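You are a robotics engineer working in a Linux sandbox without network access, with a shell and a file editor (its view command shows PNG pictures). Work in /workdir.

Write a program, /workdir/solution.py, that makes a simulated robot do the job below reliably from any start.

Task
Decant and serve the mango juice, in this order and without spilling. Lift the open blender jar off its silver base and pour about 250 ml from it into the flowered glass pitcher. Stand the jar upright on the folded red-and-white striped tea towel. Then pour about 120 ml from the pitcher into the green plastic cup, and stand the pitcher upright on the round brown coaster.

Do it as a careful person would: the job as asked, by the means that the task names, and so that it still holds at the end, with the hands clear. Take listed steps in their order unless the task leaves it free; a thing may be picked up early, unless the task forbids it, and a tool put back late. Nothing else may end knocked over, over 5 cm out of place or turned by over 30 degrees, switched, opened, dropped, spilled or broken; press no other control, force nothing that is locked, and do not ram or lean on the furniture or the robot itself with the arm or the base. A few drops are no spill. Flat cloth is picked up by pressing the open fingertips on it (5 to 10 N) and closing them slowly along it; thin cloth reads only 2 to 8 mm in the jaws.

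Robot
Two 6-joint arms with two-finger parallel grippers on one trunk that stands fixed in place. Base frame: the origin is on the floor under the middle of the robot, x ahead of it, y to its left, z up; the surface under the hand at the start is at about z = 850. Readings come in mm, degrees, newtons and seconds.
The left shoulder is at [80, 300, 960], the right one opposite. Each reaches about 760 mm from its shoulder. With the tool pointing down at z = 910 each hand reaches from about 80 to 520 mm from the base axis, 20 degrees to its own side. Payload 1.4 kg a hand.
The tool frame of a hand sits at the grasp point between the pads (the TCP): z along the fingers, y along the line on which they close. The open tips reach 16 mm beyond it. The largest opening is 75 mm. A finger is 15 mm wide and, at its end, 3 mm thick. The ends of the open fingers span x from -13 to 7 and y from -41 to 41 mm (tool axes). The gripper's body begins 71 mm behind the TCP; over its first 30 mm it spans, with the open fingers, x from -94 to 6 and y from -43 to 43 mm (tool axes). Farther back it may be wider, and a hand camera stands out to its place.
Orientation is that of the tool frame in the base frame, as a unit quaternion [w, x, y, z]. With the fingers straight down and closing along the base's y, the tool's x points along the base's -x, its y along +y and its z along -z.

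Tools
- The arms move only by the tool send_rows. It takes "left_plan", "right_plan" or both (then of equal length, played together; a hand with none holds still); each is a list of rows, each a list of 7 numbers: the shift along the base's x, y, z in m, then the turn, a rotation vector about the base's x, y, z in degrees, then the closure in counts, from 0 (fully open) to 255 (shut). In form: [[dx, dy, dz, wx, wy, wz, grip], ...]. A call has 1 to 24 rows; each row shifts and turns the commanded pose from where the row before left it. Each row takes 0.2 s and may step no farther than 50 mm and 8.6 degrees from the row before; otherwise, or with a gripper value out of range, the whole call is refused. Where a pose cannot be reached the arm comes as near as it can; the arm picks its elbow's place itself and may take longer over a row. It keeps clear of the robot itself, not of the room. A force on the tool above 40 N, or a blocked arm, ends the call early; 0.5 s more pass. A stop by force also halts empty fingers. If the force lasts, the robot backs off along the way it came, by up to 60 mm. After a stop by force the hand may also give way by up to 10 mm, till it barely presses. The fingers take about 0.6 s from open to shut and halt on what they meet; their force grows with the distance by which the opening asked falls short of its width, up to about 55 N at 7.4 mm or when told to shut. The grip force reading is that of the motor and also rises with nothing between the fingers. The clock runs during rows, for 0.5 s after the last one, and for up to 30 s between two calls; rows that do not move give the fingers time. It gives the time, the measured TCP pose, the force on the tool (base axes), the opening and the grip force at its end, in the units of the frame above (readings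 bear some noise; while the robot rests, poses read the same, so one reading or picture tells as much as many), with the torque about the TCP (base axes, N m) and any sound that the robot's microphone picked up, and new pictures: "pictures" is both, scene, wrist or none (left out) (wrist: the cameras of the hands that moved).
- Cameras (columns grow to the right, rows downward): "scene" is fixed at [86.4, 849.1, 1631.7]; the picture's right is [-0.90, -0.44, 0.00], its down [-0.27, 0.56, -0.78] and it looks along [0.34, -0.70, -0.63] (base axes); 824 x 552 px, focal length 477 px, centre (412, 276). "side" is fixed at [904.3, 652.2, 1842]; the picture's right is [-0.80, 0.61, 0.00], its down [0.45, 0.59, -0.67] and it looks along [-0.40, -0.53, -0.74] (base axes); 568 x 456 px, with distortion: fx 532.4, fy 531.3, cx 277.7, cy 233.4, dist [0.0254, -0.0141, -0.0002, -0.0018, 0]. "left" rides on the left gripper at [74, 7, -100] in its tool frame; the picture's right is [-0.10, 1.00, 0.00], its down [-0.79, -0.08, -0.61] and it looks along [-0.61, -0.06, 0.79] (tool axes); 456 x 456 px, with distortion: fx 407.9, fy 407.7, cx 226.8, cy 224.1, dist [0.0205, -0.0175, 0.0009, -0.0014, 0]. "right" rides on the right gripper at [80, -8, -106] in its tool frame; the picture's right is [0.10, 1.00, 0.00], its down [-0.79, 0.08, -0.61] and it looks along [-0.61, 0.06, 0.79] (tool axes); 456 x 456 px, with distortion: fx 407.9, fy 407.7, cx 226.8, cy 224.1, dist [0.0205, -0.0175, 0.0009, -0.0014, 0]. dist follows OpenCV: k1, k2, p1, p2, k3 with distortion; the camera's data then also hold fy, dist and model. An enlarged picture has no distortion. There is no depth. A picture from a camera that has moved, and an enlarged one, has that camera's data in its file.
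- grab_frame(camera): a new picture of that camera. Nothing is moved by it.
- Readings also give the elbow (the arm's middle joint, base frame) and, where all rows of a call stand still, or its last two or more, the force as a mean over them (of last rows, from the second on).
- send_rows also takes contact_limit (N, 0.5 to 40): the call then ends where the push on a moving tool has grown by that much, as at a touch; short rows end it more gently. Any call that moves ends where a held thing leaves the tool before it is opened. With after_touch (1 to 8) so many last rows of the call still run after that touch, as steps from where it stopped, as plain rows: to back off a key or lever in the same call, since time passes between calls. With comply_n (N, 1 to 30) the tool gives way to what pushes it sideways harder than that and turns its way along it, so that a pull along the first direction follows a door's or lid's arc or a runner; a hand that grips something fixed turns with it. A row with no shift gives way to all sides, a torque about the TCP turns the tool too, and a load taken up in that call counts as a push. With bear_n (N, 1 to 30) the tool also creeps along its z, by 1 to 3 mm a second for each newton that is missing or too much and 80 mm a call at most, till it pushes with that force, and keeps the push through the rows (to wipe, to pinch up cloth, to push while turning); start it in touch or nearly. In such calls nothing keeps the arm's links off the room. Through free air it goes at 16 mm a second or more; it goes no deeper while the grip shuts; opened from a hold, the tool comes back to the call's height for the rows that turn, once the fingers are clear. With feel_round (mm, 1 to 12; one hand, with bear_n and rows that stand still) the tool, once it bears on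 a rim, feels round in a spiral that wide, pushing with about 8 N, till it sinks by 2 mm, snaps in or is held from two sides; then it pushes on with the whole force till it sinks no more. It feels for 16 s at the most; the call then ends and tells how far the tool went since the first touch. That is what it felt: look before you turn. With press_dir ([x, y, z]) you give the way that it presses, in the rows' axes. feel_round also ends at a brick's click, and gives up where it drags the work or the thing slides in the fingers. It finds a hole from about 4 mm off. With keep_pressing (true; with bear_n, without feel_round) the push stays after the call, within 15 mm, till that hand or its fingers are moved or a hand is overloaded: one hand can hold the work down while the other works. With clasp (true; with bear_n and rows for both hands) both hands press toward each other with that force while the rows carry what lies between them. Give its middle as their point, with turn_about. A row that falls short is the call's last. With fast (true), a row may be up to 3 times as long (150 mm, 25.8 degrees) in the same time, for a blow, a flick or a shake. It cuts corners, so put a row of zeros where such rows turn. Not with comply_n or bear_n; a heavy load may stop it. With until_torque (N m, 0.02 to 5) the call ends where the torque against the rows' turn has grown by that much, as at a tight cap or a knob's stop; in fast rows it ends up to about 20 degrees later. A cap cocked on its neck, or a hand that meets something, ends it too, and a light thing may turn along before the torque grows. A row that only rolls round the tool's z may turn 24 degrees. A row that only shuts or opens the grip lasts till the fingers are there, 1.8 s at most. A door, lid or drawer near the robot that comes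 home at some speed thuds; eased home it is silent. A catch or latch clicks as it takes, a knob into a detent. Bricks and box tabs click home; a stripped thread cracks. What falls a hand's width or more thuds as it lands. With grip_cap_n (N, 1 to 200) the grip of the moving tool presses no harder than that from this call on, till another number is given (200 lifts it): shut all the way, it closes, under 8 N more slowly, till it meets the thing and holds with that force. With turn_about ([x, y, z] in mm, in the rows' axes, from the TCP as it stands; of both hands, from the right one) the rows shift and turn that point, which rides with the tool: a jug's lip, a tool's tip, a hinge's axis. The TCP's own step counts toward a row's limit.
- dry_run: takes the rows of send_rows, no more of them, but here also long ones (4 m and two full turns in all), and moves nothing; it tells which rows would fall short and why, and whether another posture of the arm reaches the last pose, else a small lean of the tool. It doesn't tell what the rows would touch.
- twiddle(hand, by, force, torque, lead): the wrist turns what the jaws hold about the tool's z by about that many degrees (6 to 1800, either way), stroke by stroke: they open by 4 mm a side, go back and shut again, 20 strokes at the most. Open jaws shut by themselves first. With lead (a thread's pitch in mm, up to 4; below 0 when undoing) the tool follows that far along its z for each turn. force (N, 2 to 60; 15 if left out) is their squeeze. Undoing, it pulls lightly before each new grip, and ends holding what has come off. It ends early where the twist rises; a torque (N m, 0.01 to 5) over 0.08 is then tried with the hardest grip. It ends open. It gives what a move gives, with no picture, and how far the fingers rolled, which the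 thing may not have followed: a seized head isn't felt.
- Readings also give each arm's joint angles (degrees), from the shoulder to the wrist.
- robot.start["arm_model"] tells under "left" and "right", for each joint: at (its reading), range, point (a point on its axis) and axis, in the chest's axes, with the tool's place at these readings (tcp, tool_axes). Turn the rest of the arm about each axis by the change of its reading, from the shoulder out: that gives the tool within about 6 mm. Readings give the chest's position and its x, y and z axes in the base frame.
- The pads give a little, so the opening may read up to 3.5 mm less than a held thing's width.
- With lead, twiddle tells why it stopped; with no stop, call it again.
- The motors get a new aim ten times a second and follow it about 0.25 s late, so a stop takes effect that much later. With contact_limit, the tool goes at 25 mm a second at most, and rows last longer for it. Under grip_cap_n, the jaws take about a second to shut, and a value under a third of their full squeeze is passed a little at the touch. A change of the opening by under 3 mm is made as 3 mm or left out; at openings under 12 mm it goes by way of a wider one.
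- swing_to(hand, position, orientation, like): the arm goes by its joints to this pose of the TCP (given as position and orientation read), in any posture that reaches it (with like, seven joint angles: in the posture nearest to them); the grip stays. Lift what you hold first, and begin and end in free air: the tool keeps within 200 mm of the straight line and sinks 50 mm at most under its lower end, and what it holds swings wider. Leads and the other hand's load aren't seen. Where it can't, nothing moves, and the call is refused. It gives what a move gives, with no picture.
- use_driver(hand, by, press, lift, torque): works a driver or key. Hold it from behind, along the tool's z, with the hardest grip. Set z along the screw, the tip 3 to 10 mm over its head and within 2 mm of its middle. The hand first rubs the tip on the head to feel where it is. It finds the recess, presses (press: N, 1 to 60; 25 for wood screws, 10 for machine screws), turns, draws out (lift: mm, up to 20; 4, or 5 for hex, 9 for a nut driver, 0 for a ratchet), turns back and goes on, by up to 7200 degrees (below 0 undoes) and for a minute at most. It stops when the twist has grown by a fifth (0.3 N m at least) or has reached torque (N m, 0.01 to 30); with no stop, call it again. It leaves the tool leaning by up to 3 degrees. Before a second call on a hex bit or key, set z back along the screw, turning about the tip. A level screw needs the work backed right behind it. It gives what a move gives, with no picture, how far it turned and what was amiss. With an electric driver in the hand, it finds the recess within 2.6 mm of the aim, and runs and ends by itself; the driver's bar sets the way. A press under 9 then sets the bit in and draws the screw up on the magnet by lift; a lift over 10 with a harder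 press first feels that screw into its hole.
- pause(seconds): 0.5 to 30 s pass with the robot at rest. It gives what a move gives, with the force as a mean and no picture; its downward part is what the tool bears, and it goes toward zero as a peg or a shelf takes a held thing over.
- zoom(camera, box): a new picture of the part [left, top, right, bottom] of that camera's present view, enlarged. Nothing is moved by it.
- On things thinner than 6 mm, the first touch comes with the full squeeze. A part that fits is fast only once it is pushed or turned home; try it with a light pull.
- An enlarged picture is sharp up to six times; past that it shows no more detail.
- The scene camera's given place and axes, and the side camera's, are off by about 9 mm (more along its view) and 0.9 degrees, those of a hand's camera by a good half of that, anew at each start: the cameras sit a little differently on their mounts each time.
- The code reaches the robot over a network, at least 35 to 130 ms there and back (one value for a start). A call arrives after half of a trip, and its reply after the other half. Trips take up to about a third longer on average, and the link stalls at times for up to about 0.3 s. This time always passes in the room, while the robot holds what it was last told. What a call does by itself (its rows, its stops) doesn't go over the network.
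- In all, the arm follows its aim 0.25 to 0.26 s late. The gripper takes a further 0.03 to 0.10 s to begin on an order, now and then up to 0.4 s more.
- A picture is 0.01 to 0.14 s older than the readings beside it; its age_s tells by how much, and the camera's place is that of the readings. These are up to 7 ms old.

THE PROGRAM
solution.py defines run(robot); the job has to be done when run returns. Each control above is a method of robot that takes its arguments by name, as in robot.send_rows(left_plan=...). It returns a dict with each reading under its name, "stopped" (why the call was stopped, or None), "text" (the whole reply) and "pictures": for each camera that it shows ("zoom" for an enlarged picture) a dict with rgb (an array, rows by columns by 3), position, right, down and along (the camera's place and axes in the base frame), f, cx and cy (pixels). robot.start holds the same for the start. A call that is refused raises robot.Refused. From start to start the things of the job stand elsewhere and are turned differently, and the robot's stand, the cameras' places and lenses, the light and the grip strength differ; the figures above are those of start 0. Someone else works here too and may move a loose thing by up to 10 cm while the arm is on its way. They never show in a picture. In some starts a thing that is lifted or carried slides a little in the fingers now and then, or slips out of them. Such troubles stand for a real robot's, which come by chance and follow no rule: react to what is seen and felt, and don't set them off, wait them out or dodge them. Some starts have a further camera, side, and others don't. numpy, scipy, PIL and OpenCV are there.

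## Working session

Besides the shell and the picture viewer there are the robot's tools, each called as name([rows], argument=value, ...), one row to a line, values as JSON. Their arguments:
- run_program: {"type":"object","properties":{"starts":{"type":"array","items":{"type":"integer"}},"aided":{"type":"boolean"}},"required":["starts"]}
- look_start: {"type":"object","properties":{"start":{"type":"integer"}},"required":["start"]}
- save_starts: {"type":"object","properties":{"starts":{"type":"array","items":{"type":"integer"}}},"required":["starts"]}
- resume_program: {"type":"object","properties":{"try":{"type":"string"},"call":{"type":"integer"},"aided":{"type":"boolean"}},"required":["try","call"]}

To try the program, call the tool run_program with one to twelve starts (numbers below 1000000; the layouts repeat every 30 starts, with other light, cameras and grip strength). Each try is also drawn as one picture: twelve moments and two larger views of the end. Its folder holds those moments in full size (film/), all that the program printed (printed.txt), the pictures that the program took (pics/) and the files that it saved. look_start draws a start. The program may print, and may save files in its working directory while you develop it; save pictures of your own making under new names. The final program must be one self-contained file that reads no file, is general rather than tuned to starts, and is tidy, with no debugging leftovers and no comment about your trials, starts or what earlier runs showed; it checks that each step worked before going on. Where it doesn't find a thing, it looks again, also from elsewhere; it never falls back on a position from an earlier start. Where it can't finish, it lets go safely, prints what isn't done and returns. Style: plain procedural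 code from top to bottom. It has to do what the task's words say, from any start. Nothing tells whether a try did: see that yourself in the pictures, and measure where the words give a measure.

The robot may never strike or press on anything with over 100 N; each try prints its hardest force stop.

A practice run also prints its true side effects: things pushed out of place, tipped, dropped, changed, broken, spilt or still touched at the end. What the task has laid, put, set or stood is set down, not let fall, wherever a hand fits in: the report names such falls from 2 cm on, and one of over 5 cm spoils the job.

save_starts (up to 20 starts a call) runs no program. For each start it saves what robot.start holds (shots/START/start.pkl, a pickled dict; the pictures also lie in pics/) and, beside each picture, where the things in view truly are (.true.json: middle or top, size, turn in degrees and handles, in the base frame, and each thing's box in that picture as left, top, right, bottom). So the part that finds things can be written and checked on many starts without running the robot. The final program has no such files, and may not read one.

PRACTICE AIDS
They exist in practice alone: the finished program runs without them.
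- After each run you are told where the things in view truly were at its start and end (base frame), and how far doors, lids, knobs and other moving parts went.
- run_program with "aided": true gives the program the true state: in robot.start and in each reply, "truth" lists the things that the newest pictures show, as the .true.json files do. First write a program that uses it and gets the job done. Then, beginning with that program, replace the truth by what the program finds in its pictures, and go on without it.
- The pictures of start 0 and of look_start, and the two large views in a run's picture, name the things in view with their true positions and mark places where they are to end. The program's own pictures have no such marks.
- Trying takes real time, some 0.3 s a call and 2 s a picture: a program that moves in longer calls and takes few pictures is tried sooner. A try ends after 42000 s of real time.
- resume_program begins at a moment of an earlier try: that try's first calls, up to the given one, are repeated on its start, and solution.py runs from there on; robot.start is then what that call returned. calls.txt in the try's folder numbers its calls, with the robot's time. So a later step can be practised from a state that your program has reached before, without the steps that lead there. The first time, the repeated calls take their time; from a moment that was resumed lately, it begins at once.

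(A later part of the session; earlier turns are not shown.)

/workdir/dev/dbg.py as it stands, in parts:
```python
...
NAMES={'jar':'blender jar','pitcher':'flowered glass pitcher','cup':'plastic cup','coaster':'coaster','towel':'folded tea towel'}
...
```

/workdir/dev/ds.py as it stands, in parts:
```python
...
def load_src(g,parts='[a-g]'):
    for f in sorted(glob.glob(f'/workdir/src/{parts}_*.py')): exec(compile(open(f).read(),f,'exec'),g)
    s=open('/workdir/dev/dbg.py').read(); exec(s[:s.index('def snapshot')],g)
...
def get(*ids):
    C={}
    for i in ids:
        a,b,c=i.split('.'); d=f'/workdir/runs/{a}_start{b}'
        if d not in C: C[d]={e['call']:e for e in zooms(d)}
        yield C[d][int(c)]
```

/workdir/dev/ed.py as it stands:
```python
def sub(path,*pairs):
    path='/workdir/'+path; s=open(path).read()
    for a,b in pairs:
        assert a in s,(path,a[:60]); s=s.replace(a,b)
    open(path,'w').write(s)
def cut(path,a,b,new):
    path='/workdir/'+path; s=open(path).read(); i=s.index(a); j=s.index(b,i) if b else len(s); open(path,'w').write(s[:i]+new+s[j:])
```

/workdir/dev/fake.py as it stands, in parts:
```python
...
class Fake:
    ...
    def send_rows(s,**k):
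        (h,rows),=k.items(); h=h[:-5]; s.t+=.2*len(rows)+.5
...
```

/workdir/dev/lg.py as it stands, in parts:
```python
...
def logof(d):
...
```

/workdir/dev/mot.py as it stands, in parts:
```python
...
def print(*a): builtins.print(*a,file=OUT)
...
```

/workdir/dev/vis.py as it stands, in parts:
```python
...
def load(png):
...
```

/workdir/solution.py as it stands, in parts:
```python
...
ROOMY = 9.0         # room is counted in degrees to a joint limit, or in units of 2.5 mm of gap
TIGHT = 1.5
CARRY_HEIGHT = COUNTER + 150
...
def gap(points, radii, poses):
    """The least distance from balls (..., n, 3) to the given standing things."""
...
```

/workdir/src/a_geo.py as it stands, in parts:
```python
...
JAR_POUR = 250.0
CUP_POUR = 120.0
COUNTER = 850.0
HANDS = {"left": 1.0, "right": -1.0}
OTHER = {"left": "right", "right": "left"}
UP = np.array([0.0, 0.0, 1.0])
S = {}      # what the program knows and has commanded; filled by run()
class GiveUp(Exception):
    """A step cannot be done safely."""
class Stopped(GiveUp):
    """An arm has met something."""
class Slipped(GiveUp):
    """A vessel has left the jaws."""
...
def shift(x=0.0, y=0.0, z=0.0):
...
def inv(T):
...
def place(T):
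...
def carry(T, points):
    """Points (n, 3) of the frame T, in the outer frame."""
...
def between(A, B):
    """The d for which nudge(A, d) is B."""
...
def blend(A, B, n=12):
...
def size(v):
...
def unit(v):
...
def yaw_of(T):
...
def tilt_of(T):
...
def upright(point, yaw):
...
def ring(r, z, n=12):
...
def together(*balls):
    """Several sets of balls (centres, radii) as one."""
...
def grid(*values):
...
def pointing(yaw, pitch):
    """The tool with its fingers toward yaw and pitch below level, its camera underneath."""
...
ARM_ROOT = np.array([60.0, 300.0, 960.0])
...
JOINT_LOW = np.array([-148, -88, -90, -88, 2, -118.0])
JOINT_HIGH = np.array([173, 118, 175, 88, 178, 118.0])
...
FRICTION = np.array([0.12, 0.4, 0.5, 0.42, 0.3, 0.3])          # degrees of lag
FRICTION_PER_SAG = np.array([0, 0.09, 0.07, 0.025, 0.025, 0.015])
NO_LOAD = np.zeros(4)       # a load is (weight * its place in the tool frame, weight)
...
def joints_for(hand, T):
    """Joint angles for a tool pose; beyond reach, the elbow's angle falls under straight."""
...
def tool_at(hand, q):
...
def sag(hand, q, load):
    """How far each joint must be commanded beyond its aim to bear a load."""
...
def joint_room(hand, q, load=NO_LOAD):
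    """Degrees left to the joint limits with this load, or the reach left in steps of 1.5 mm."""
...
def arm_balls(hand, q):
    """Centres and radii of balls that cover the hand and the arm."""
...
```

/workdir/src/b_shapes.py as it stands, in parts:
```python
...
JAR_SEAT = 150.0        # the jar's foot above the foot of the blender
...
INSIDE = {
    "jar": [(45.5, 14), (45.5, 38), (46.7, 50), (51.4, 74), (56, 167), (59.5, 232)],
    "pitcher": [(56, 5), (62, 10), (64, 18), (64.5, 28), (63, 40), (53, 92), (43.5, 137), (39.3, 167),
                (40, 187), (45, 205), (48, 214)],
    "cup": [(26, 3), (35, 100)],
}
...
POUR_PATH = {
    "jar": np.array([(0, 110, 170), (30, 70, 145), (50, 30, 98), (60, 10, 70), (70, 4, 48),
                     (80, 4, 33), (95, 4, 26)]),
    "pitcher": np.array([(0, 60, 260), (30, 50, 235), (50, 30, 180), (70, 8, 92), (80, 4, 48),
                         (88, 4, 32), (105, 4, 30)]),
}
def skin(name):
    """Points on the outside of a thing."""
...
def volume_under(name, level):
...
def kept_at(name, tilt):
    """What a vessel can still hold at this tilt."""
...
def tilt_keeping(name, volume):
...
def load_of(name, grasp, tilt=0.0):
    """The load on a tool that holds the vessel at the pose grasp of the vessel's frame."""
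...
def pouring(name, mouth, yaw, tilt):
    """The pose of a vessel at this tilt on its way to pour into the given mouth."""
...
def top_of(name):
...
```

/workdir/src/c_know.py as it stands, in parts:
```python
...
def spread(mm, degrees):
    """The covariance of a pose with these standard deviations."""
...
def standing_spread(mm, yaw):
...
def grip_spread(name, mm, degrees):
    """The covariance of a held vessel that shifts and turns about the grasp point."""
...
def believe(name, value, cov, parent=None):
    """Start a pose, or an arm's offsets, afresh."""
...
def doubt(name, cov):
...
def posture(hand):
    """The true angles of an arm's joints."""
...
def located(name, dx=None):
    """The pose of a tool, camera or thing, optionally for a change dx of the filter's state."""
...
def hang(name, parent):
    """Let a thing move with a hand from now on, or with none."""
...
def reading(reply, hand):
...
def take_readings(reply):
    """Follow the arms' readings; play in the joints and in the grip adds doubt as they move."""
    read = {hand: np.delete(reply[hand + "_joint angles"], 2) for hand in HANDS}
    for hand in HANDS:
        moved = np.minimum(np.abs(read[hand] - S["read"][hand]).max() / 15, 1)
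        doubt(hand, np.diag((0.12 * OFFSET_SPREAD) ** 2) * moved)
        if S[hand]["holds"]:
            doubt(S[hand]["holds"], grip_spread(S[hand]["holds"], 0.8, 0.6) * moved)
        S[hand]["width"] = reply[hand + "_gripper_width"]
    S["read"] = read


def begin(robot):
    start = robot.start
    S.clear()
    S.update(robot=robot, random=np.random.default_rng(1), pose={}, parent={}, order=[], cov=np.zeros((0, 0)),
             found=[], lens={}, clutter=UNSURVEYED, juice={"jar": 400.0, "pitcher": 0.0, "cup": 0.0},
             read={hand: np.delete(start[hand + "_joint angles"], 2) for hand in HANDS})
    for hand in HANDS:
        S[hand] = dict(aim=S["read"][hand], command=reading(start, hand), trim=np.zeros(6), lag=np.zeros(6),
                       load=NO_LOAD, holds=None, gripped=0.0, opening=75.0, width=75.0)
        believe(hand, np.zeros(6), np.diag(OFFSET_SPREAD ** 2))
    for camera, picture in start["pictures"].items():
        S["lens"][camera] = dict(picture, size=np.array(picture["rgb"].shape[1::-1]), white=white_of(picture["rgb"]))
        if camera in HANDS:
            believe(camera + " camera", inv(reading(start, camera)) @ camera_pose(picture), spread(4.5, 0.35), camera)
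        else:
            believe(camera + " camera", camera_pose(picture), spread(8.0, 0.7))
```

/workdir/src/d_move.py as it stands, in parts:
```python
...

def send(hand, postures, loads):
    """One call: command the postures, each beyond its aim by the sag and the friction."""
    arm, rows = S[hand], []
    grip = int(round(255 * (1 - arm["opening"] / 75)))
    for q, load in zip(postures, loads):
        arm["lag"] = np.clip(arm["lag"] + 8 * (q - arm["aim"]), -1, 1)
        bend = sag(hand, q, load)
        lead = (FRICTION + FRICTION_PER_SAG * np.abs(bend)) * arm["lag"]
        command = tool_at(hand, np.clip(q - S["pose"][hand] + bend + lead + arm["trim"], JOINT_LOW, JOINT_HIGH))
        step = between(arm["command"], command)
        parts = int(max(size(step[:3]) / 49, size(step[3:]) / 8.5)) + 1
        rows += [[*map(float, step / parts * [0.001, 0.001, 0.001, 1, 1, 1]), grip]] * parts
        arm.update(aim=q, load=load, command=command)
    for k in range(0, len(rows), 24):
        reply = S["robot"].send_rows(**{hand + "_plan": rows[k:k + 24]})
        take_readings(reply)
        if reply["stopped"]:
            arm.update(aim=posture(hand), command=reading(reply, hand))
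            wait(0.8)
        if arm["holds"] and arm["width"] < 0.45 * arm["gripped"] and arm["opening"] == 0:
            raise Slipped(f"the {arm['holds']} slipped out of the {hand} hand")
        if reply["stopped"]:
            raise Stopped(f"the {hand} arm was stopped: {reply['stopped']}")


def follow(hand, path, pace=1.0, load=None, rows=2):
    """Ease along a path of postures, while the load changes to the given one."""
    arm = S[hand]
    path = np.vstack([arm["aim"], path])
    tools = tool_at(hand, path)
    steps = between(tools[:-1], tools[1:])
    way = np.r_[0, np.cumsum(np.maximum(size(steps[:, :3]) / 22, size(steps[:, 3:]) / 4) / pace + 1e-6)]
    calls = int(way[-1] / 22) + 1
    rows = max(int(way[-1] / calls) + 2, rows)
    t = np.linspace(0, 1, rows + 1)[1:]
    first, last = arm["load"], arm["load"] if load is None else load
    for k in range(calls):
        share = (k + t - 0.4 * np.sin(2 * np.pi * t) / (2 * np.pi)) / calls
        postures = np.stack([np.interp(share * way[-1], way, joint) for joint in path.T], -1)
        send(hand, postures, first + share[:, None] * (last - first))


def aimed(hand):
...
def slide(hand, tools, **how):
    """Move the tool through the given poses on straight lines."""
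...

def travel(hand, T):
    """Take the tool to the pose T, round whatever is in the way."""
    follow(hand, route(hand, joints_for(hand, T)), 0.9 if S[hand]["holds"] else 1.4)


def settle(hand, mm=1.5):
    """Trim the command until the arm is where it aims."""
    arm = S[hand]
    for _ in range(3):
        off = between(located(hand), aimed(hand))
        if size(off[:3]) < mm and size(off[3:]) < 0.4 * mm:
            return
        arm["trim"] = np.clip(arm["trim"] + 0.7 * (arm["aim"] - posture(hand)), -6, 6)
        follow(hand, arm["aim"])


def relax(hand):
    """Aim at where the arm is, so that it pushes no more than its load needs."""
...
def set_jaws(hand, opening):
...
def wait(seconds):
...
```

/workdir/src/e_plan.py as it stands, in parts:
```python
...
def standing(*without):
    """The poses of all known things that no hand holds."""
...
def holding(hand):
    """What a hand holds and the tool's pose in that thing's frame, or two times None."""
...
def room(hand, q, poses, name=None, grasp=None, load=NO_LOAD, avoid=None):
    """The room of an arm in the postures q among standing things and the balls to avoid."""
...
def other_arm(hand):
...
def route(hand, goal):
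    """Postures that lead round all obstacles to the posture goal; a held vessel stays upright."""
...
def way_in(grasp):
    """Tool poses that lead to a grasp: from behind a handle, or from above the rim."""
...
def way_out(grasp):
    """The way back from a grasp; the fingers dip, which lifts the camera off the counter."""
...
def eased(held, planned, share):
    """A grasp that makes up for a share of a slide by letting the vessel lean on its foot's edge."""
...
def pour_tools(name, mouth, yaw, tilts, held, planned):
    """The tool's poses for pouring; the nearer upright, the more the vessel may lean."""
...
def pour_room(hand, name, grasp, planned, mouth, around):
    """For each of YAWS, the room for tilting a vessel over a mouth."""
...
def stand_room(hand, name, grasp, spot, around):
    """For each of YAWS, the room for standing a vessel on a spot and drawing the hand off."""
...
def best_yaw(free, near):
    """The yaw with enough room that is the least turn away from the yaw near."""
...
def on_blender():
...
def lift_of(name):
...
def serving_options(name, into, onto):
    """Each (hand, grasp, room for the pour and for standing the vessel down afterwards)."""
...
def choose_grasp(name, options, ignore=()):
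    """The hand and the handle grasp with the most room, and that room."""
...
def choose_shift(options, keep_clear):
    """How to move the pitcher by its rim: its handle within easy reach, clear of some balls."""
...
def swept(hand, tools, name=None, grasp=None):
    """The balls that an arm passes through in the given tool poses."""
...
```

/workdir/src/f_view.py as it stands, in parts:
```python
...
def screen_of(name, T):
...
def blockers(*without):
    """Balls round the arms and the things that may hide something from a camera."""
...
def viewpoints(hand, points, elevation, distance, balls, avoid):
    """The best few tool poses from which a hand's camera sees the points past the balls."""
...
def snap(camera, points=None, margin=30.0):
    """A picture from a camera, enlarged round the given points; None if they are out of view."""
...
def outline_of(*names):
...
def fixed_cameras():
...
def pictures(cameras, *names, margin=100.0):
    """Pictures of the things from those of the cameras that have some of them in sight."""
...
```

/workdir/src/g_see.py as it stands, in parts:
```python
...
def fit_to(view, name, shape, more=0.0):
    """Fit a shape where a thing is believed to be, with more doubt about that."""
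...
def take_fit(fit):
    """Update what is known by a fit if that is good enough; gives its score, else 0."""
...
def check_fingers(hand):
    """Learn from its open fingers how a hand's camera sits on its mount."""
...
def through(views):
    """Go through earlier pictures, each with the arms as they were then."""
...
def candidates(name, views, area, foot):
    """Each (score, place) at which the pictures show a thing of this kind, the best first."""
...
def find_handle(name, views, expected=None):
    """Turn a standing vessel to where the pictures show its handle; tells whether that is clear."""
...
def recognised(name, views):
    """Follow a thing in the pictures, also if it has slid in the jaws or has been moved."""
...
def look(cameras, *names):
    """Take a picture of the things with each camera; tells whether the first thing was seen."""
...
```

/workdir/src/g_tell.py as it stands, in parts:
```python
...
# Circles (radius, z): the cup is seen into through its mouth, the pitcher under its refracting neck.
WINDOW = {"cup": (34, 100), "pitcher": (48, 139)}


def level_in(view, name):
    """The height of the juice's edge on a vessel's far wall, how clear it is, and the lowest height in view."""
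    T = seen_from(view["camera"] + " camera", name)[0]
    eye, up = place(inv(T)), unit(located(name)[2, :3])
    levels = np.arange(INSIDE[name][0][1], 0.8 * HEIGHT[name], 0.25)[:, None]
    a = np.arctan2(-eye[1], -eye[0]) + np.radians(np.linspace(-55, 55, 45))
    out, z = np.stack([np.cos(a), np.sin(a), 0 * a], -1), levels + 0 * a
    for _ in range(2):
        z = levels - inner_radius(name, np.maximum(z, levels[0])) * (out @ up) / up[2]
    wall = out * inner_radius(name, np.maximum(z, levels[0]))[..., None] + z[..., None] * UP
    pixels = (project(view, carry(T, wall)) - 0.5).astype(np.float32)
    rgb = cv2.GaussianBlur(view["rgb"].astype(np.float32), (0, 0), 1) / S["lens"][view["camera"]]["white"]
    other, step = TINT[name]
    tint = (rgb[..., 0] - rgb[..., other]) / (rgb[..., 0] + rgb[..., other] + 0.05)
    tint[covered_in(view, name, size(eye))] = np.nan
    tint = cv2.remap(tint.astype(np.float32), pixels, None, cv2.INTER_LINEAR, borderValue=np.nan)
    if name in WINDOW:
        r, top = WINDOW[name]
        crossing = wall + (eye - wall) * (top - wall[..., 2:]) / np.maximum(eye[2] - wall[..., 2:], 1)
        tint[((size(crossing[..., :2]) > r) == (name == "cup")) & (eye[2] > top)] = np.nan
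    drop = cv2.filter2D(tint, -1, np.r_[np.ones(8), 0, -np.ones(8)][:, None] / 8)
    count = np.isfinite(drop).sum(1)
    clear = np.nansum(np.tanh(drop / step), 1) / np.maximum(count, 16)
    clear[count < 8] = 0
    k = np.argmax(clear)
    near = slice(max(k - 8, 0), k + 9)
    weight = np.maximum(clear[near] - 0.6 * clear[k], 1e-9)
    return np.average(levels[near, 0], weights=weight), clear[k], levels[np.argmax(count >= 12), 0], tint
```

```bash
cd /workdir/dev; python - <<'EOF'
from ds import *
load_src(globals(),'[a-c]')
for d,nm in (('012_start27','jar'),('012_start22','pitcher'),('012_start29','pitcher'),('012_start1','pitcher')):
    L=pickle.load(open(f'../runs/{d}/log.pkl','rb'))['log']; print(d); T0=None
    idx=[i for i,e in enumerate(L) if 'grip_and_lift' in e['stack'] and 'shift_pitcher' not in e['stack']]
    idx=idx[-5:] if nm=='pitcher' else idx
    for e in L[idx[0]-2:idx[-1]+3]:
        r=e['reply']
        if e['m']=='zoom':
            t={t['name']:t for t in r.get('truth') or []}.get(NAMES[nm]); print('   zoom',e['call'],t and (t['centre'],t['tilt'],t['yaw'])); continue
        h=min(HANDS,key=lambda h:r[h+'_gripper_width']); T=reading(r,h); T0=T if T0 is None else T0
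        print('  ',e['call'],e['stack'][-4:-2],h,'w',r[h+'_gripper_width'],'g',r[h+'_grip_force'],'F',r[h+'_force'],'M',r[h+'_moment'],'d',between(np.eye(4),inv(T0)@T),'q-aim',np.delete(r[h+'_joint angles'],2)-e['arms'][h]['aim'])
EOF
python lg.py 012_start27; 
```

```text
012_start27
   zoom 48 ([777.0, 270.0, 1116.0], 0, 123.0)
   49 ['reach_grasp', 'slide'] left w 41.9 g 0.1 F [-8.9, 0.0, -1.5] M [-0.02, -0.07, 0.03] d [ 0. -0.  0.  0.  0.  0.] q-aim [-0.1  0.2 -0.3  0.  -0.  -0.1]
   50 ['grip_and_lift', 'set_jaws'] left w 13.3 g 53.2 F [-4.5, -0.1, -1.0] M [-0.53, -0.36, -0.06] d [-12.5  -7.5   1.5   1.1  -2.2  -5.9] q-aim [-0.   0.4 -1.1 -2.3 -0.9  4. ]
   zoom 51 ([781.0, 264.0, 1120.0], 4, 122.0)
   52 ['grip_and_lift', 'slide'] left w 27.7 g 0.0 F [-2.7, 0.4, -1.7] M [0.02, 0.17, 0.05] d [-26.2 -11.4   1.7   1.8  -3.8  -9.6] q-aim [ 0.  -0.1 -0.5 -1.6 -0.3  2.5]
012_start22
   143 ['reach_grasp', 'settle'] right w 41.8 g 0.1 F [2.0, 1.0, 0.8] M [-0.01, -0.02, 0.0] d [ 0. -0.  0. -0.  0.  0.] q-aim [ 0.   0.2 -0.4  0.   0.1 -0. ]
   144 ['grip_and_lift', 'set_jaws'] right w 18.7 g 50.0 F [1.0, 1.2, 0.9] M [0.36, 0.12, 0.0] d [ 2.   0.  -0.7 -0.1  0.1  2. ] q-aim [-0.2  0.2  0.  -0.3 -0.1  1.9]
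   zoom 145 ([523.0, -216.0, 959.0], 2, 104.0)
   146 ['grip_and_lift', 'slide'] right w 18.7 g 50.2 F [0.4, -0.2, -12.3] M [0.77, 0.24, 0.04] d [-8.5 -1.9 -0.2  0.2 -1.4  2.1] q-aim [-0.1 -0.1 -0.2 -1.2  0.3 -0.3]
   147 ['grip_and_lift', 'slide'] right w 18.7 g 50.0 F [-0.3, -0.2, -13.1] M [0.81, 0.0, -0.04] d [-87.3  -1.6 -12.4   0.2  -2.2   2.1] q-aim [-0.1 -0.1 -0.5 -1.8  0.2 -0.4]
   148 ['grip_and_lift', 'slide'] right w 18.7 g 50.4 F [-0.7, -0.2, -13.4] M [0.89, -0.04, -0.02] d [-163.1   -2.8  -27.6    0.2   -2.5    2.1] q-aim [-0.2 -0.5 -0.6 -1.5  0.1 -0.4]
   zoom 149 ([515.0, -212.0, 1117.0], 6, 101.0)
   150 ['pour', 'travel'] right w 19.0 g 50.3 F [5.5, 3.0, -4.4] M [0.82, -0.11, -0.03] d [-152.5  -18.2 -101.2    4.8   -2.2    0.6] q-aim [-0.5 -0.3 -0.6 -1.7  0.2 -1. ]
   151 ['watch_pour', 'move_to_look'] right w 19.0 g 49.3 F [4.1, 0.8, -6.5] M [0.8, -0.08, 0.0] d [-152.1  -18.  -101.2    4.6   -2.1    0.6] q-aim [-0.5 -0.3 -0.5 -1.7  0.2 -1. ]
012_start29
   197 ['reach_grasp', 'slide'] right w 41.5 g 0.0 F [0.3, 1.3, 1.8] M [0.0, 0.06, -0.04] d [ 0.  0.  0. -0.  0.  0.] q-aim [ 0.  -0.1  0.   0.2  0.1  0.3]
   198 ['grip_and_lift', 'set_jaws'] right w 17.8 g 58.2 F [0.4, 1.1, 1.3] M [-0.04, 0.36, -0.01] d [ 2.6 -1.3 -0.3 -0.3  0.5 -1.8] q-aim [ 0.  -0.   0.1  0.7 -0.3 -0.9]
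   zoom 199 ([568.0, -388.0, 960.0], 3, -160.0)
   200 ['grip_and_lift', 'slide'] right w 17.8 g 58.3 F [0.1, -1.1, -12.2] M [-0.23, 0.82, 0.08] d [-3.4  0.9 -3.1 -0.2  0.3 -0.3] q-aim [ 0.3 -0.  -0.6  0.6  0.4  1.4]
   201 ['grip_and_lift', 'slide'] right w 17.8 g 57.8 F [1.0, -1.1, -11.6] M [-0.31, 0.62, 0.05] d [-79.4   0.7 -22.9  -0.6  -0.4   0.7] q-aim [ 0.2 -0.5 -0.1 -0.9  0.5  1.1]
   202 ['grip_and_lift', 'slide'] right w 17.8 g 57.6 F [-10.9, -4.0, -17.1] M [-0.3, 0.6, 0.06] d [-153.5   -0.2  -43.3   -0.3   -0.4    0.8] q-aim [ 0.3 -0.5 -0.6 -0.5  0.8  1.3]
   zoom 203 ([564.0, -381.0, 1120.0], 6, -159.0)
   204 ['pour', 'travel'] right w 17.8 g 58.0 F [-2.3, 11.5, -14.2] M [-0.83, 0.14, -0.13] d [-234.2 -272.5  259.5  -52.4   -1.4  -14. ] q-aim [-0.  -3.2  4.3 -3.  -0.7  1. ]
   205 ['watch_pour', 'move_to_look'] right w 17.8 g 58.5 F [-2.1, 8.7, -12.2] M [-0.81, 0.16, -0.06] d [-234.5 -272.6  260.2  -52.4   -1.5  -13.9] q-aim [-0.1 -3.   3.9 -3.  -0.7  1. ]
012_start1
   180 ['reach_grasp', 'slide'] right w 42.1 g 0.0 F [-3.7, 1.2, -0.7] M [0.06, -0.02, 0.12] d [ 0.  0.  0.  0. -0.  0.] q-aim [-0.1 -0.1 -0.4  1.3 -0.1 -0.6]
   181 ['grip_and_lift', 'set_jaws'] right w 17.3 g 50.6 F [-2.9, -0.4, 1.3] M [-0.16, 0.01, 0.01] d [ 0.4  0.7  1.8 -0.3 -0.1 -0.6] q-aim [ 0.1  0.1 -0.4  0.9 -0.2 -1. ]
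   zoom 182 ([458.0, -328.0, 959.0], 1, -55.0)
   183 ['grip_and_lift', 'slide'] right w 17.3 g 49.9 F [-1.5, 1.4, -13.4] M [-0.57, -0.53, -0.03] d [-6.4  1.8  0.6 -1.1 -0.4 -0.3] q-aim [-0.1 -0.3 -0.7  0.8 -0.8  0.2]
   184 ['grip_and_lift', 'slide'] right w 17.3 g 49.7 F [-0.5, 0.9, -13.9] M [-0.59, -0.64, -0.03] d [-79.7   2.7 -13.2  -0.8  -0.6  -0.6] q-aim [-0.1 -0.2 -0.2 -0.1 -0.7  0.3]
   185 ['grip_and_lift', 'slide'] right w 17.3 g 49.9 F [-4.7, 4.3, -15.0] M [-0.57, -0.65, -0.07] d [-154.2    2.4  -26.7   -0.7   -0.8   -0.9] q-aim [-0.1 -0.3 -0.  -0.5 -0.7  0.3]
   zoom 186 ([454.0, -332.0, 1112.0], 4, -53.0)
   187 ['pour', 'travel'] right w 17.3 g 50.6 F [-6.9, 11.3, -14.5] M [-0.85, -0.23, 0.04] d [-124.6 -271.  -217.3   35.2   -1.3    5.4] q-aim [-0.2 -0.4 -0.8 -0.6 -1.   0.8]
   188 ['watch_pour', 'move_to_look'] right w 17.6 g 49.8 F [-5.6, 6.7, -12.8] M [-0.85, -0.2, 0.03] d [-124.8 -271.5 -217.6   35.3   -1.3    5.5] q-aim [-0.3 -0.1 -1.4 -0.2 -1.   0.8]
3sc 4si 5sc 6sc 7sc 8sc 9si 10si 11si 12si 14le 16le 20ri 23ri 26sc 27si 28le 30sc 31si 32le 37le 39le 45le 48le 51le
```

```bash
cd /workdir/runs/012_start27; ls . film; tail -5 calls.txt | cut -c1-600; cat printed.txt; cd /workdir; python mont.py v/m.jpg 3 600 $(ls runs/012_start27/film/* | tail -3)
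```

```text
.:
calls.txt
film
film.png
log.pkl
out.txt
pics
printed.txt
solution.py

film:
00_0s.png
01_8s.png
02_16s.png
03_23s.png
04_30s.png
05_39s.png
06_47s.png
07_52s.png
08_58s.png
09_63s.png
10_70s.png
11_70s.png
48 64.5 s zoom
49 65.4 s send_rows
50 67.2 s send_rows
51 67.2 s zoom
52 70.1 s send_rows
Stopped: the left arm was stopped: stopped in row 9 (left hand): the arm was blocked; the commanded pose is now the measured one. Not done: pour from the jar into the pitcher; stand the jar on the towel; pour from the pitcher into the cup; stand the pitcher on the coaster.
```

View /workdir/v/m.jpg

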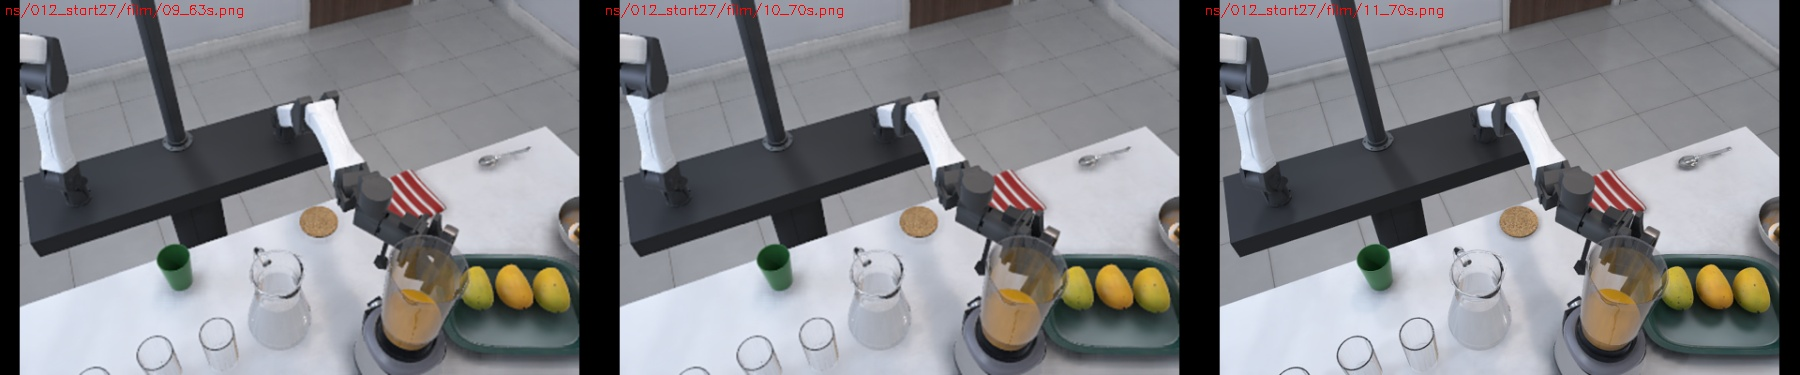

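```bash
cd /workdir; cat > /tmp/e.py <<'EOF'
exec(open('/workdir/dev/ed.py').read())
sub('src/c_know.py',('''        S[hand]["width"] = reply[hand + "_gripper_width"]
''','''        S[hand].update(width=reply[hand + "_gripper_width"], squeeze=reply[hand + "_grip_force"])
'''),('found=[], lens={},','found=[], lens={}, done=[],'),('juice={"jar": 400.0,','juice={"jar": 430.0,'))
cut('src/d_move.py','def send','def follow','''def rows_for(hand, postures, loads):
    """Rows that command the postures, each beyond its aim by the sag and the friction."""
    arm, rows = S[hand], []
    grip = int(round(255 * (1 - arm["opening"] / 75)))
    for q, load in zip(postures, loads):
        arm["lag"] = np.clip(arm["lag"] + 8 * (q - arm["aim"]), -1, 1)
        bend = sag(hand, q, load)
        lead = (FRICTION + FRICTION_PER_SAG * np.abs(bend)) * arm["lag"]
        command = tool_at(hand, np.clip(q - S["pose"][hand] + bend + lead + arm["trim"], JOINT_LOW, JOINT_HIGH))
        step = between(arm["command"], command)
        parts = int(max(size(step[:3]) / 49, size(step[3:]) / 8.5)) + 1
        rows += [[*map(float, step / parts * [0.001, 0.001, 0.001, 1, 1, 1]), grip]] * parts
        arm.update(aim=q, load=load, command=command)
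    return rows


def play(hand, rows):
    """Send rows to the robot; gives why it stopped, if it did."""
    for k in range(0, len(rows), 24):
        reply = S["robot"].send_rows(**{hand + "_plan": rows[k:k + 24]})
        take_readings(reply)
        if reply["stopped"]:
            S[hand].update(aim=posture(hand), command=reading(reply, hand))
            return reply["stopped"]
    return None


def send(hand, postures, loads):
    """Command the postures, and check that the arm went on and that it still holds its vessel."""
    arm = S[hand]
    stopped = play(hand, rows_for(hand, postures, loads))
    if arm["holds"] and (arm["squeeze"] < 10 or arm["width"] < 0.4 * arm["gripped"]):
        raise Slipped(f"the {arm['holds']} slipped out of the {hand} hand")
    if stopped:
        if arm["holds"]:
            play(hand, rows_for(hand, [arm["aim"]], [arm["load"]]))     # a stop takes the lead for the sag away
        raise Stopped(f"the {hand} arm was {stopped}")


''')
cut('src/d_move.py','def travel','def settle','''def go(hand, path):
    follow(hand, path, 0.9 if S[hand]["holds"] else 1.4)


def travel(hand, T):
    """Take the tool to the pose T, round whatever is in the way."""
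    go(hand, route(hand, joints_for(hand, T)))


''')
cut('src/g_tell.py','    return np.average(levels[near',None,'''    return np.average(levels[near, 0], weights=weight), clear[k], levels[np.argmax(count >= 12), 0]


def juice_in(name, views):
    """The juice in a vessel by these pictures: its volume and variance, or None; and the least volume in view."""
    found, least = [], np.inf
    for view in through(views):
        ray = unit(place(located(view["camera"] + " camera") - located(name)))
        level, clear, lowest = level_in(view, name)
        if clear > CLEAR and level > lowest + 1:
            error = (LEVEL_ERROR[name] / np.sqrt(1 - ray[2] ** 2)) / min(2 * clear, 1)
            found.append((volume_under(name, level), volume_under(name, level + error) - volume_under(name, level)))
        elif lowest > INSIDE[name][0][1]:
            least = min(least, volume_under(name, lowest + 3))
    return found, least
''')
sub('src/g_tell.py',('''WINDOW = {''','''WINDOW = {'''),('''

def level_in''','''LEVEL_ERROR = {"jar": 1.2, "pitcher": 0.8, "cup": 1.2}
CLEAR = 0.3


def level_in'''))
EOF
python /tmp/e.py; cat > src/h_task.py <<'EOF'


# ---------------------------------------------------------------- looking round

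def rest_pose(hand):
    return shift(290, 430 * HANDS[hand], 1230) @ pointing(15 * HANDS[hand], 35)


def rest(hand):
    if size(place(located(hand) - rest_pose(hand))) > 40:
        travel(hand, rest_pose(hand))


def raise_arms():
    """Lift both hands straight up out of the things, then draw them back."""
    for hand in HANDS:
        check_fingers(hand)
        x, y, z = place(located(hand))
        pitches, path = np.arange(90, 15, -5), []
        for height in np.linspace(z + 40, COUNTER + 290, 6):
            tools = shift(x, y, height) @ pointing(0, pitches)
            wanted = np.interp(height, [COUNTER + 130, COUNTER + 290], [90, 45])
            fit = np.minimum(joint_room(hand, joints_for(hand, tools)), 4) - np.abs(pitches - wanted) / 50
            path.append(tools[np.argmax(fit)])
        slide(hand, np.array(path + [rest_pose(hand)]), pace=1.4)
        check_fingers(hand)


def move_to_look(hand, points, elevation, distance, balls, avoid=None):
    """Bring an empty hand's camera to where it sees the points; tells whether it could."""
    avoid = together(other_arm(hand), avoid) if avoid else other_arm(hand)
    for tool in viewpoints(hand, points, elevation, distance, balls, avoid):
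        try:
            path = route(hand, joints_for(hand, tool))
        except GiveUp:
            continue
        S[hand]["opening"] = 75.0
        go(hand, path)
        return True
    return False


def free_hands(name):
    """The empty hands, the one nearest to a thing first."""
    hands = [hand for hand in HANDS if not S[hand]["holds"]]
    return sorted(hands, key=lambda hand: -HANDS[hand] * place(located(name))[1])


def close_look(hand, name, elevation):
    """Pictures of a standing thing from a hand that is brought near it, and from the fixed cameras."""
    move_to_look(hand, outline_of(name), elevation, 350, blockers(hand, name))
    return pictures(fixed_cameras() + [hand], name)


def inspect(name, first=None):
    """Make sure where a standing thing is, from one place after another."""
    hands = sorted(free_hands(name), key=lambda hand: hand != first)
    for elevation in (20 if name == "jar" else 35, 55):
        for hand in hands:
            if recognised(name, close_look(hand, name, elevation)):
                return hand
            rest(hand)
    raise GiveUp(f"cannot see the {name}")


def sweep(bands, elevation):
    """Pictures of the counter's front and of its back from each hand, for these distances to its side."""
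    views = []
    for hand, side in HANDS.items():
        for xs, zs, rise in (([360, 520, 680], [30], elevation), ([720, 820], [160, 340], elevation - 35)):
            for y in bands:
                points = np.stack(grid(xs, side * y + np.array([-150, 0, 150]), COUNTER + np.array(zs)), -1)
                if move_to_look(hand, points, rise, 490, blockers(hand)):
                    views.append(snap(hand))
            bands = bands[::-1]
        rest(hand)
    return views


def survey():
    """Find the things of the job and the tumblers that stand among them."""
    tiles = [np.stack(grid([340, 820], [y - 190, y + 190], [COUNTER, COUNTER + 230]), -1) for y in (-560, -190, 190, 540)]
    views = [view for camera in fixed_cameras() for tile in tiles if (view := snap(camera, tile, 10))]
    for bands, elevation in (([400, 120], 50), ([600, 260, -40], 65), ([500, 180], 38)):
        views += sweep(bands, elevation)
        for name in ("jar", "cup", "pitcher", "towel", "coaster"):
            found = [] if name in S["found"] else candidates(name, views, WORKTOP, COUNTER + JAR_SEAT * (name == "jar"))
            if found and found[0][0] > 1.4 * SURE:
                pin(name, found[0][1], views)
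        if len(S["found"]) == 5:
            break
    else:
        raise GiveUp("cannot find all the things; found: " + ", ".join(S["found"]))
    S["found"].append("blender")
    believe("blender", shift(z=-JAR_SEAT) @ located("jar"), standing_spread(5, 1))
    for name in ("jar", "pitcher"):
        close = []
        for elevation, hand in [(elevation, hand) for elevation in (25, 50) for hand in free_hands(name)]:
            close += close_look(hand, name, elevation)
            rest(hand)
            if find_handle(name, close):
                break
        else:
            raise GiveUp(f"cannot see the handle of the {name}")
        views += close
        if name == "jar":
            weigh_jar(close)
    believe("blender", shift(z=-JAR_SEAT) @ located("jar"), standing_spread(5, 1))
    hand = free_hands("cup")[0]
    move_to_look(hand, outline_of("cup") + [110, 0, 0], 45, 420, blockers(hand))
    views.append(snap(hand))
    rest(hand)
    for k, (score, point) in enumerate(candidates("glass", views, WORKTOP, COUNTER)):
        if score > 7 and gap(point[None] + 60 * UP, 0.0, standing()) > 25:
            pin(f"glass {k}", point, views)
    S["clutter"] = SURVEYED


def weigh_jar(views):
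    """Tell from the pictures how much juice the jar holds."""
    found = juice_in("jar", views)[0]
    if found:
        volumes, errors = np.array(found).T
        S["juice"]["jar"] = np.clip(np.average(volumes, weights=errors ** -2), JAR_POUR, 900)


def moved(name, before, mm=20.0):
    off = between(before, located(name))
    return size(off[:3]) > mm or (name in HANDLE and size(off[3:]) > 0.6 * mm)


def approach(hand, T, name):
    """Travel to the pose T by a standing thing; False if that turns out on the way to have moved."""
    before = located(name)
    path = route(hand, joints_for(hand, T))
    far = np.flatnonzero(size(place(tool_at(hand, path) - T)) > 130)
    if len(far) > 4:
        go(hand, path[:far[-1] + 1])
        look(fixed_cameras() + list(HANDS), name)
        if moved(name, before):
            return False
        path = path[far[-1] + 1:]
    go(hand, path)
    return True


# ---------------------------------------------------------------- taking and leaving a vessel

JAW_GAP = 42.0      # the opening for going round a handle or a rim


def reach_grasp(hand, name, grasp):
    """Guide the open jaws round a grasp by the hand's camera; False if the vessel is not there."""
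    planned, way = located(name), way_in(grasp)
    S[hand]["opening"] = 75.0
    if not approach(hand, planned @ way[0], name):
        return False
    for step, stop in enumerate((0, 0, 2, 4)):
        if stop == 2:
            set_jaws(hand, JAW_GAP)
        slide(hand, located(name) @ way[max(stop - 1, 0):stop + 1], pace=0.45)
        settle(hand)
        seen = look([hand] + fixed_cameras() * (step == 0), name)
        if (stop == 0 and not seen) or moved(name, planned, 35):
            slide(hand, planned @ way[stop::-1], pace=0.5)
            return False
    slide(hand, located(name) @ grasp, pace=0.3)
    settle(hand)
    return True


def draw_off(hand, grasp):
    """Open the jaws and take them back from a grasp."""
    relax(hand)
    S[hand].update(holds=None, load=NO_LOAD)
    set_jaws(hand, JAW_GAP)
    slide(hand, located(hand) @ inv(grasp) @ way_out(grasp), pace=0.45)


def check_hold(hand, *cameras):
    """See how the vessel sits in the hand."""
    name = S[hand]["holds"]
    if not look([hand, *cameras], name) and not look(fixed_cameras() + [OTHER[hand]], name):
        doubt(name, grip_spread(name, 3, 3))


def grip_and_lift(hand, name, grasp, height):
    """Shut the jaws, take over the vessel's weight bit by bit and raise it; False if they hold nothing."""
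    arm = S[hand]
    set_jaws(hand, 0.0)
    if not 1.5 < arm["width"] < 24:
        draw_off(hand, grasp)
        return False
    relax(hand)
    arm.update(holds=name, gripped=arm["width"], grasp=grasp, taken=located(name))
    hang(name, hand)
    doubt(name, grip_spread(name, 3, 2))
    look([hand], name)
    for share in (0.35, 0.6, 0.8, 1):
        slide(hand, shift(z=1.5) @ aimed(hand), load=share * load_of(name, holding(hand)[1]), rows=4)
    slide(hand, shift(z=min(height, 22) - 3) @ aimed(hand), pace=0.2)
    doubt(name, grip_spread(name, 3, 2))
    check_hold(hand, *fixed_cameras())
    if height > 22:
        slide(hand, shift(z=height - 22) @ aimed(hand), pace=0.45)
    return True


def put(hand, pose, **how):
    """Move the held vessel through the given poses."""
    slide(hand, pose @ holding(hand)[1], **how)


def let_go(hand, spot, grasp):
    """Lower the held vessel till the spot bears it, open the jaws and draw the hand off."""
    name, load = S[hand]["holds"], S[hand]["load"]
    slide(hand, shift(z=-6) @ upright(spot, yaw_of(located(hand) @ inv(grasp))) @ grasp, pace=0.15)
    for share in (0.65, 0.3, 0):
        follow(hand, S[hand]["aim"], load=share * load, rows=4)
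    T = located(name)
    believe(name, upright([*place(T)[:2], spot[2]], yaw_of(T)), standing_spread(10, 8) + spread([0, 0, 2], 0))
    draw_off(hand, grasp)


def regain(name):
    """After a slip, take the hand away and find the vessel; it must have stayed upright."""
    hand = S["parent"][name]
    T, taken = located(name), S[hand]["taken"]
    z = taken[2, 3] if size(place(T - taken)[:2]) < 60 else COUNTER + 5
    believe(name, upright([*place(T)[:2], z], yaw_of(T)), spread([12, 12, 4], [2, 2, 8]))
    draw_off(hand, S[hand]["grasp"])
    inspect(name, hand)


def shift_pitcher(options, keep_clear):
    """Take the pitcher by its rim, and turn and shift it just over the counter."""
    hand, grasp, goal = choose_shift(options, keep_clear)
    rest(OTHER[hand])
    if reach_grasp(hand, "pitcher", grasp):
        start = located("pitcher")
        if grip_and_lift(hand, "pitcher", grasp, 14):
            put(hand, shift(z=16) @ blend(start, goal, 6), pace=0.5)
            check_hold(hand)
            let_go(hand, place(goal), holding(hand)[1])
    inspect("pitcher", hand)


def ready_pitcher(into):
    """See to it that the pitcher's handle can be reached and that it leaves room for the jar."""
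    options, keep_clear = serving_options("pitcher", into, "coaster"), None
    if on_blender():
        hand, grasp, _ = choose_grasp("jar", serving_options("jar", "pitcher", "towel"), ["pitcher"])
        keep_clear = swept(hand, located("jar") @ way_in(grasp))
    for wanted in (5.5, 4, 3, TIGHT) if keep_clear else (TIGHT, TIGHT, 0):
        beside = gap(*keep_clear, {"pitcher": located("pitcher")}) / 2.5 if keep_clear else ROOMY
        if min(choose_grasp("pitcher", options)[2], beside) >= wanted:
            return
        shift_pitcher(options, keep_clear)


def look_round():
    """Check by the fixed cameras where the loose things stand."""
    for name in ("pitcher", "cup", "coaster", "towel"):
        if not S["parent"][name] and size(place(located(name) - located("jar"))[:2]) > 50:
            look(fixed_cameras(), name)


def pick_up(name, into, onto):
    """Lift a vessel by its handle and bring it clear of where it stood."""
    for _ in range(5):
        look_round()
        ready_pitcher(into if name == "pitcher" else "cup")
        hand, grasp, free = choose_grasp(name, serving_options(name, into, onto))
        if free < -3:
            raise GiveUp(f"the handle of the {name} is out of reach")
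        rest(OTHER[hand])
        before = located(name)
        if inspect(name, hand) != hand or moved(name, before):
            rest(OTHER[hand])
            hand, grasp, _ = choose_grasp(name, serving_options(name, into, onto))
        if reach_grasp(hand, name, grasp) and grip_and_lift(hand, name, grasp, lift_of(name)):
            if name == "jar" and on_blender():
                inward = 60 * unit((ARM_ROOT * [1, HANDS[hand], 1] - place(located(hand))) * [1, 1, 0])
                put(hand, shift(*np.array([inward * 0.2 + 8 * UP, inward + 28 * UP]).T) @ located(name), pace=0.3)
            check_hold(hand)
            return
    raise GiveUp(f"could not grip the {name}")


def standing_grasp(hand, spot):
    """The yaw for standing a vessel down, and how far it must lean for the arm to have room."""
    name, held = holding(hand)
    around = standing("towel", "coaster")
    for share in (0, 0.25, 0.5, 0.75, 1):
        free = stand_room(hand, name, eased(held, S[hand]["grasp"], share), spot, around)
        if free.max() > 3:
            break
    return best_yaw(free, yaw_of(located(name))), share


def stand(name, onto):
    """Stand the held vessel upright on the middle of a flat thing; tells whether it is there."""
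    hand = S["parent"][name]
    watcher, before = OTHER[hand], located(onto)
    rest(watcher)
    yaw, share = standing_grasp(hand, top_of(onto))
    held = eased(holding(hand)[1], S[hand]["grasp"], share)
    column = shift(z=np.array([0, 70, CARRY_HEIGHT - top_of(onto)[2]])) @ upright(top_of(onto), yaw)
    if not approach(hand, column[-1] @ held, onto):
        return False
    points = np.concatenate([carry(shift(z=30) @ column[0], skin(name)), outline_of(onto)])
    move_to_look(watcher, points, 25, 400, blockers(watcher, name), swept(hand, column @ held, name, held))
    cameras = [hand, watcher] + fixed_cameras()
    if not look(cameras, onto, name):
        inspect(onto)
        rest(watcher)
    for height in (50, 16):
        if moved(onto, before):
            break
        held = eased(holding(hand)[1], S[hand]["grasp"], share)
        slide(hand, shift(z=height) @ upright(top_of(onto), yaw) @ held, pace=0.5)
        settle(hand, 2.5)
        look(cameras, name, onto)
    if moved(onto, before):
        slide(hand, column[-1] @ held, pace=0.5)
        return False
    let_go(hand, top_of(onto), eased(holding(hand)[1], S[hand]["grasp"], share))
    if not look(cameras, name, onto):
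        inspect(name)
    rest(watcher)
    rest(hand)
    return size(place(located(name) - located(onto))[:2]) < OFF_CENTRE[onto]


OFF_CENTRE = {"towel": 35.0, "coaster": 22.0}


def put_aside(hand):
    """Stand the held vessel on a free place of the counter."""
    name, held = holding(hand)
    spots = np.stack(grid([400, 460], HANDS[hand] * np.arange(-100, 500, 60), [COUNTER]), -1)
    free = [min(stand_room(hand, name, held, spot, standing()).max(), gap(spot[None], 60.0, standing()) / 2.5)
            for spot in spots]
    spot = spots[np.argmax(free)]
    yaw, share = standing_grasp(hand, spot)
    held = eased(held, S[hand]["grasp"], share)
    travel(hand, upright([*spot[:2], CARRY_HEIGHT], yaw) @ held)
    slide(hand, upright(spot + 20 * UP, yaw) @ held, pace=0.5)
    let_go(hand, spot, held)


# ---------------------------------------------------------------- pouring
#
# The juice is poured in a few short tilts.  After each, the vessel keeps what its shape holds at
# that tilt and some more, which is learnt from the level that the juice has reached.

HELD_BACK = {"jar": (50.0, 35.0), "pitcher": (45.0, 20.0)}      # that extra, and its doubt
ENOUGH = 0.95


def tilt_to(hand, into, yaw, tilt, pace):
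    """Tilt the held vessel along its path over the mouth of another."""
    name, held = holding(hand)
    tilts = np.linspace(S["tilt"], tilt, 2 + int(abs(tilt - S["tilt"]) / 10))[1:]
    S["tilt"] = tilt
    slide(hand, pour_tools(name, top_of(into), yaw, tilts, held, S[hand]["grasp"]), pace=pace,
          load=load_of(name, held, tilt))


def watch_pour(hand, into, yaw, tilts):
    """Place the free hand's camera to see the lip, the mouth under it and the juice."""
    name, held = holding(hand)
    poses = pouring(name, top_of(into), yaw, tilts)
    lip = carry(poses[-1], skin(name)[skin(name)[:, 2] > 150])
    juice = carry(located(into), ring(30, 100, 60) if into == "cup" else ring(60, 22, 60))
    balls = together(blockers(*HANDS, name, into), screen_of(name, poses[0]),
                     arm_balls(hand, joints_for(hand, poses[0] @ held)))
    tools = pour_tools(name, top_of(into), yaw, np.arange(0, tilts[-1] + 15, 12), held, S[hand]["grasp"])
    elevation, distance = (62, 340) if into == "cup" else (22, 420)
    move_to_look(OTHER[hand], np.concatenate([lip, outline_of(into), juice]), elevation, distance, balls,
                 swept(hand, tools, name, held))


def take_level(into, views, poured):
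    """Correct what is thought to have been poured by the level in the pictures."""
    found, least = juice_in(into, views)
    if not found and poured > least:
        found = [(0.8 * least, 0.25 * least)]
    for volume, error in sorted(found, key=lambda reading: abs(reading[0] - poured)):
        if abs(volume - poured) < 4 * np.sqrt(S["doubt"] + error ** 2):
            gain = S["doubt"] / (S["doubt"] + error ** 2)
            S["held back"] -= gain * (volume - poured)
            poured, S["doubt"] = poured + gain * (volume - poured), (1 - gain) * S["doubt"]
    return poured


def pour_once(hand, name, into, yaw, amount):
    """One tilt that should pour the amount, and back to where nothing runs."""
    juice = S["juice"]
    tilt = min(tilt_keeping(name, juice[name] - amount - S["held back"]), POUR_PATH[name][-1, 0])
    back = tilt_keeping(name, juice[name] - amount) - 22
    tilt_to(hand, into, yaw, tilt - 9, 0.6)
    tilt_to(hand, into, yaw, tilt, 0.2)
    wait(1.2)
    flown = max(juice[name] - kept_at(name, tilt_of(located(name))) - S["held back"], 0)
    juice[name], juice[into] = juice[name] - flown, juice[into] + flown
    tilt_to(hand, into, yaw, back, 0.6)
    wait(1.5)
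    S["doubt"] += (0.04 * juice[into] + 3) ** 2


def pour(name, into, amount):
    """Tilt the held vessel over another until that has got the amount; False if that has moved."""
    hand, juice = S["parent"][name], S["juice"]
    held, planned, before = holding(hand)[1], S[hand]["grasp"], located(into)
    cameras = [hand, OTHER[hand]] + fixed_cameras()
    rest(OTHER[hand])
    free = pour_room(hand, name, held, planned, top_of(into), standing("towel", "coaster"))
    yaw = best_yaw(free, yaw_of(located(name)))
    if not approach(hand, pour_tools(name, top_of(into), yaw, 0.0, held, planned), into):
        return False
    onset = tilt_keeping(name, juice[name])
    watch_pour(hand, into, yaw, np.array([onset - 18, onset + 12]))
    if not look(cameras, into, name):
        inspect(into)
        watch_pour(hand, into, yaw, np.array([onset - 18, onset + 12]))
    S["tilt"] = 0.0
    try:
        for tilt in (0.55 * onset, onset - 18):
            if moved(into, before, 30):
                return False
            tilt_to(hand, into, yaw, tilt, 0.6)
            settle(hand, 3)
            look(cameras, into, name)
        for _ in range(7):
            if juice[into] > ENOUGH * amount or moved(into, before, 30):
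                break
            pour_once(hand, name, into, yaw, min(amount - juice[into], 0.62 * amount))
            look(cameras, into, name)
            views = [view for view in pictures(cameras[1:], into, margin=20) if take_fit(fit_to(view, into, into))]
            poured = take_level(into, views, juice[into])
            juice[name], juice[into] = juice[name] + juice[into] - poured, poured
        else:
            raise GiveUp(f"the {name} gives no more juice")
        return juice[into] > ENOUGH * amount
    finally:
        if S["tilt"] and S[hand]["squeeze"] > 10:
            tilt_to(hand, into, yaw, 0.0, 0.7)
            check_hold(hand, OTHER[hand])


# ---------------------------------------------------------------- the job

STEPS = ["pour from the jar into the pitcher", "stand the jar on the towel",
         "pour from the pitcher into the cup", "stand the pitcher on the coaster"]


def serve(name, into, onto, amount):
    """Pour from a vessel and stand it down; a step that something gets in the way of is begun anew."""
    S["held back"], S["doubt"] = HELD_BACK[name][0], HELD_BACK[name][1] ** 2
    poured, stops = False, 0
    for _ in range(14):
        try:
            if not S["parent"][name]:
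                pick_up(name, None if poured else into, onto)
            elif not poured:
                poured = pour(name, into, amount)
                S["done"] += STEPS[len(S["done"]):][:poured]
            elif stand(name, onto):
                S["done"].append(STEPS[len(S["done"])])
                return
        except Slipped:
            regain(next(S[hand]["holds"] for hand in HANDS if S[hand]["holds"]))
        except Stopped:
            stops += 1
            if stops > 2:
                raise
    raise GiveUp(f"too many troubles with the {name}")


def wind_up():
    """Stand down whatever is still held, and take the hands away."""
    for hand in sorted(HANDS, key=lambda hand: bool(S[hand]["holds"])):
        try:
            if S[hand]["holds"]:
                put_aside(hand)
            rest(hand)
        except (GiveUp, S["robot"].Refused) as why:
            print(f"The {hand} arm stays where it is: {why}.")


def run(robot):
    begin(robot)
    try:
        raise_arms()
        survey()
        serve("jar", "pitcher", "towel", JAR_POUR)
        serve("pitcher", "cup", "coaster", CUP_POUR)
    except (GiveUp, robot.Refused) as why:
        print(f"Stopped: {why}. Not done: {'; '.join(STEPS[len(S['done']):])}.")
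        wind_up()
EOF
```

```text
(no output)
```

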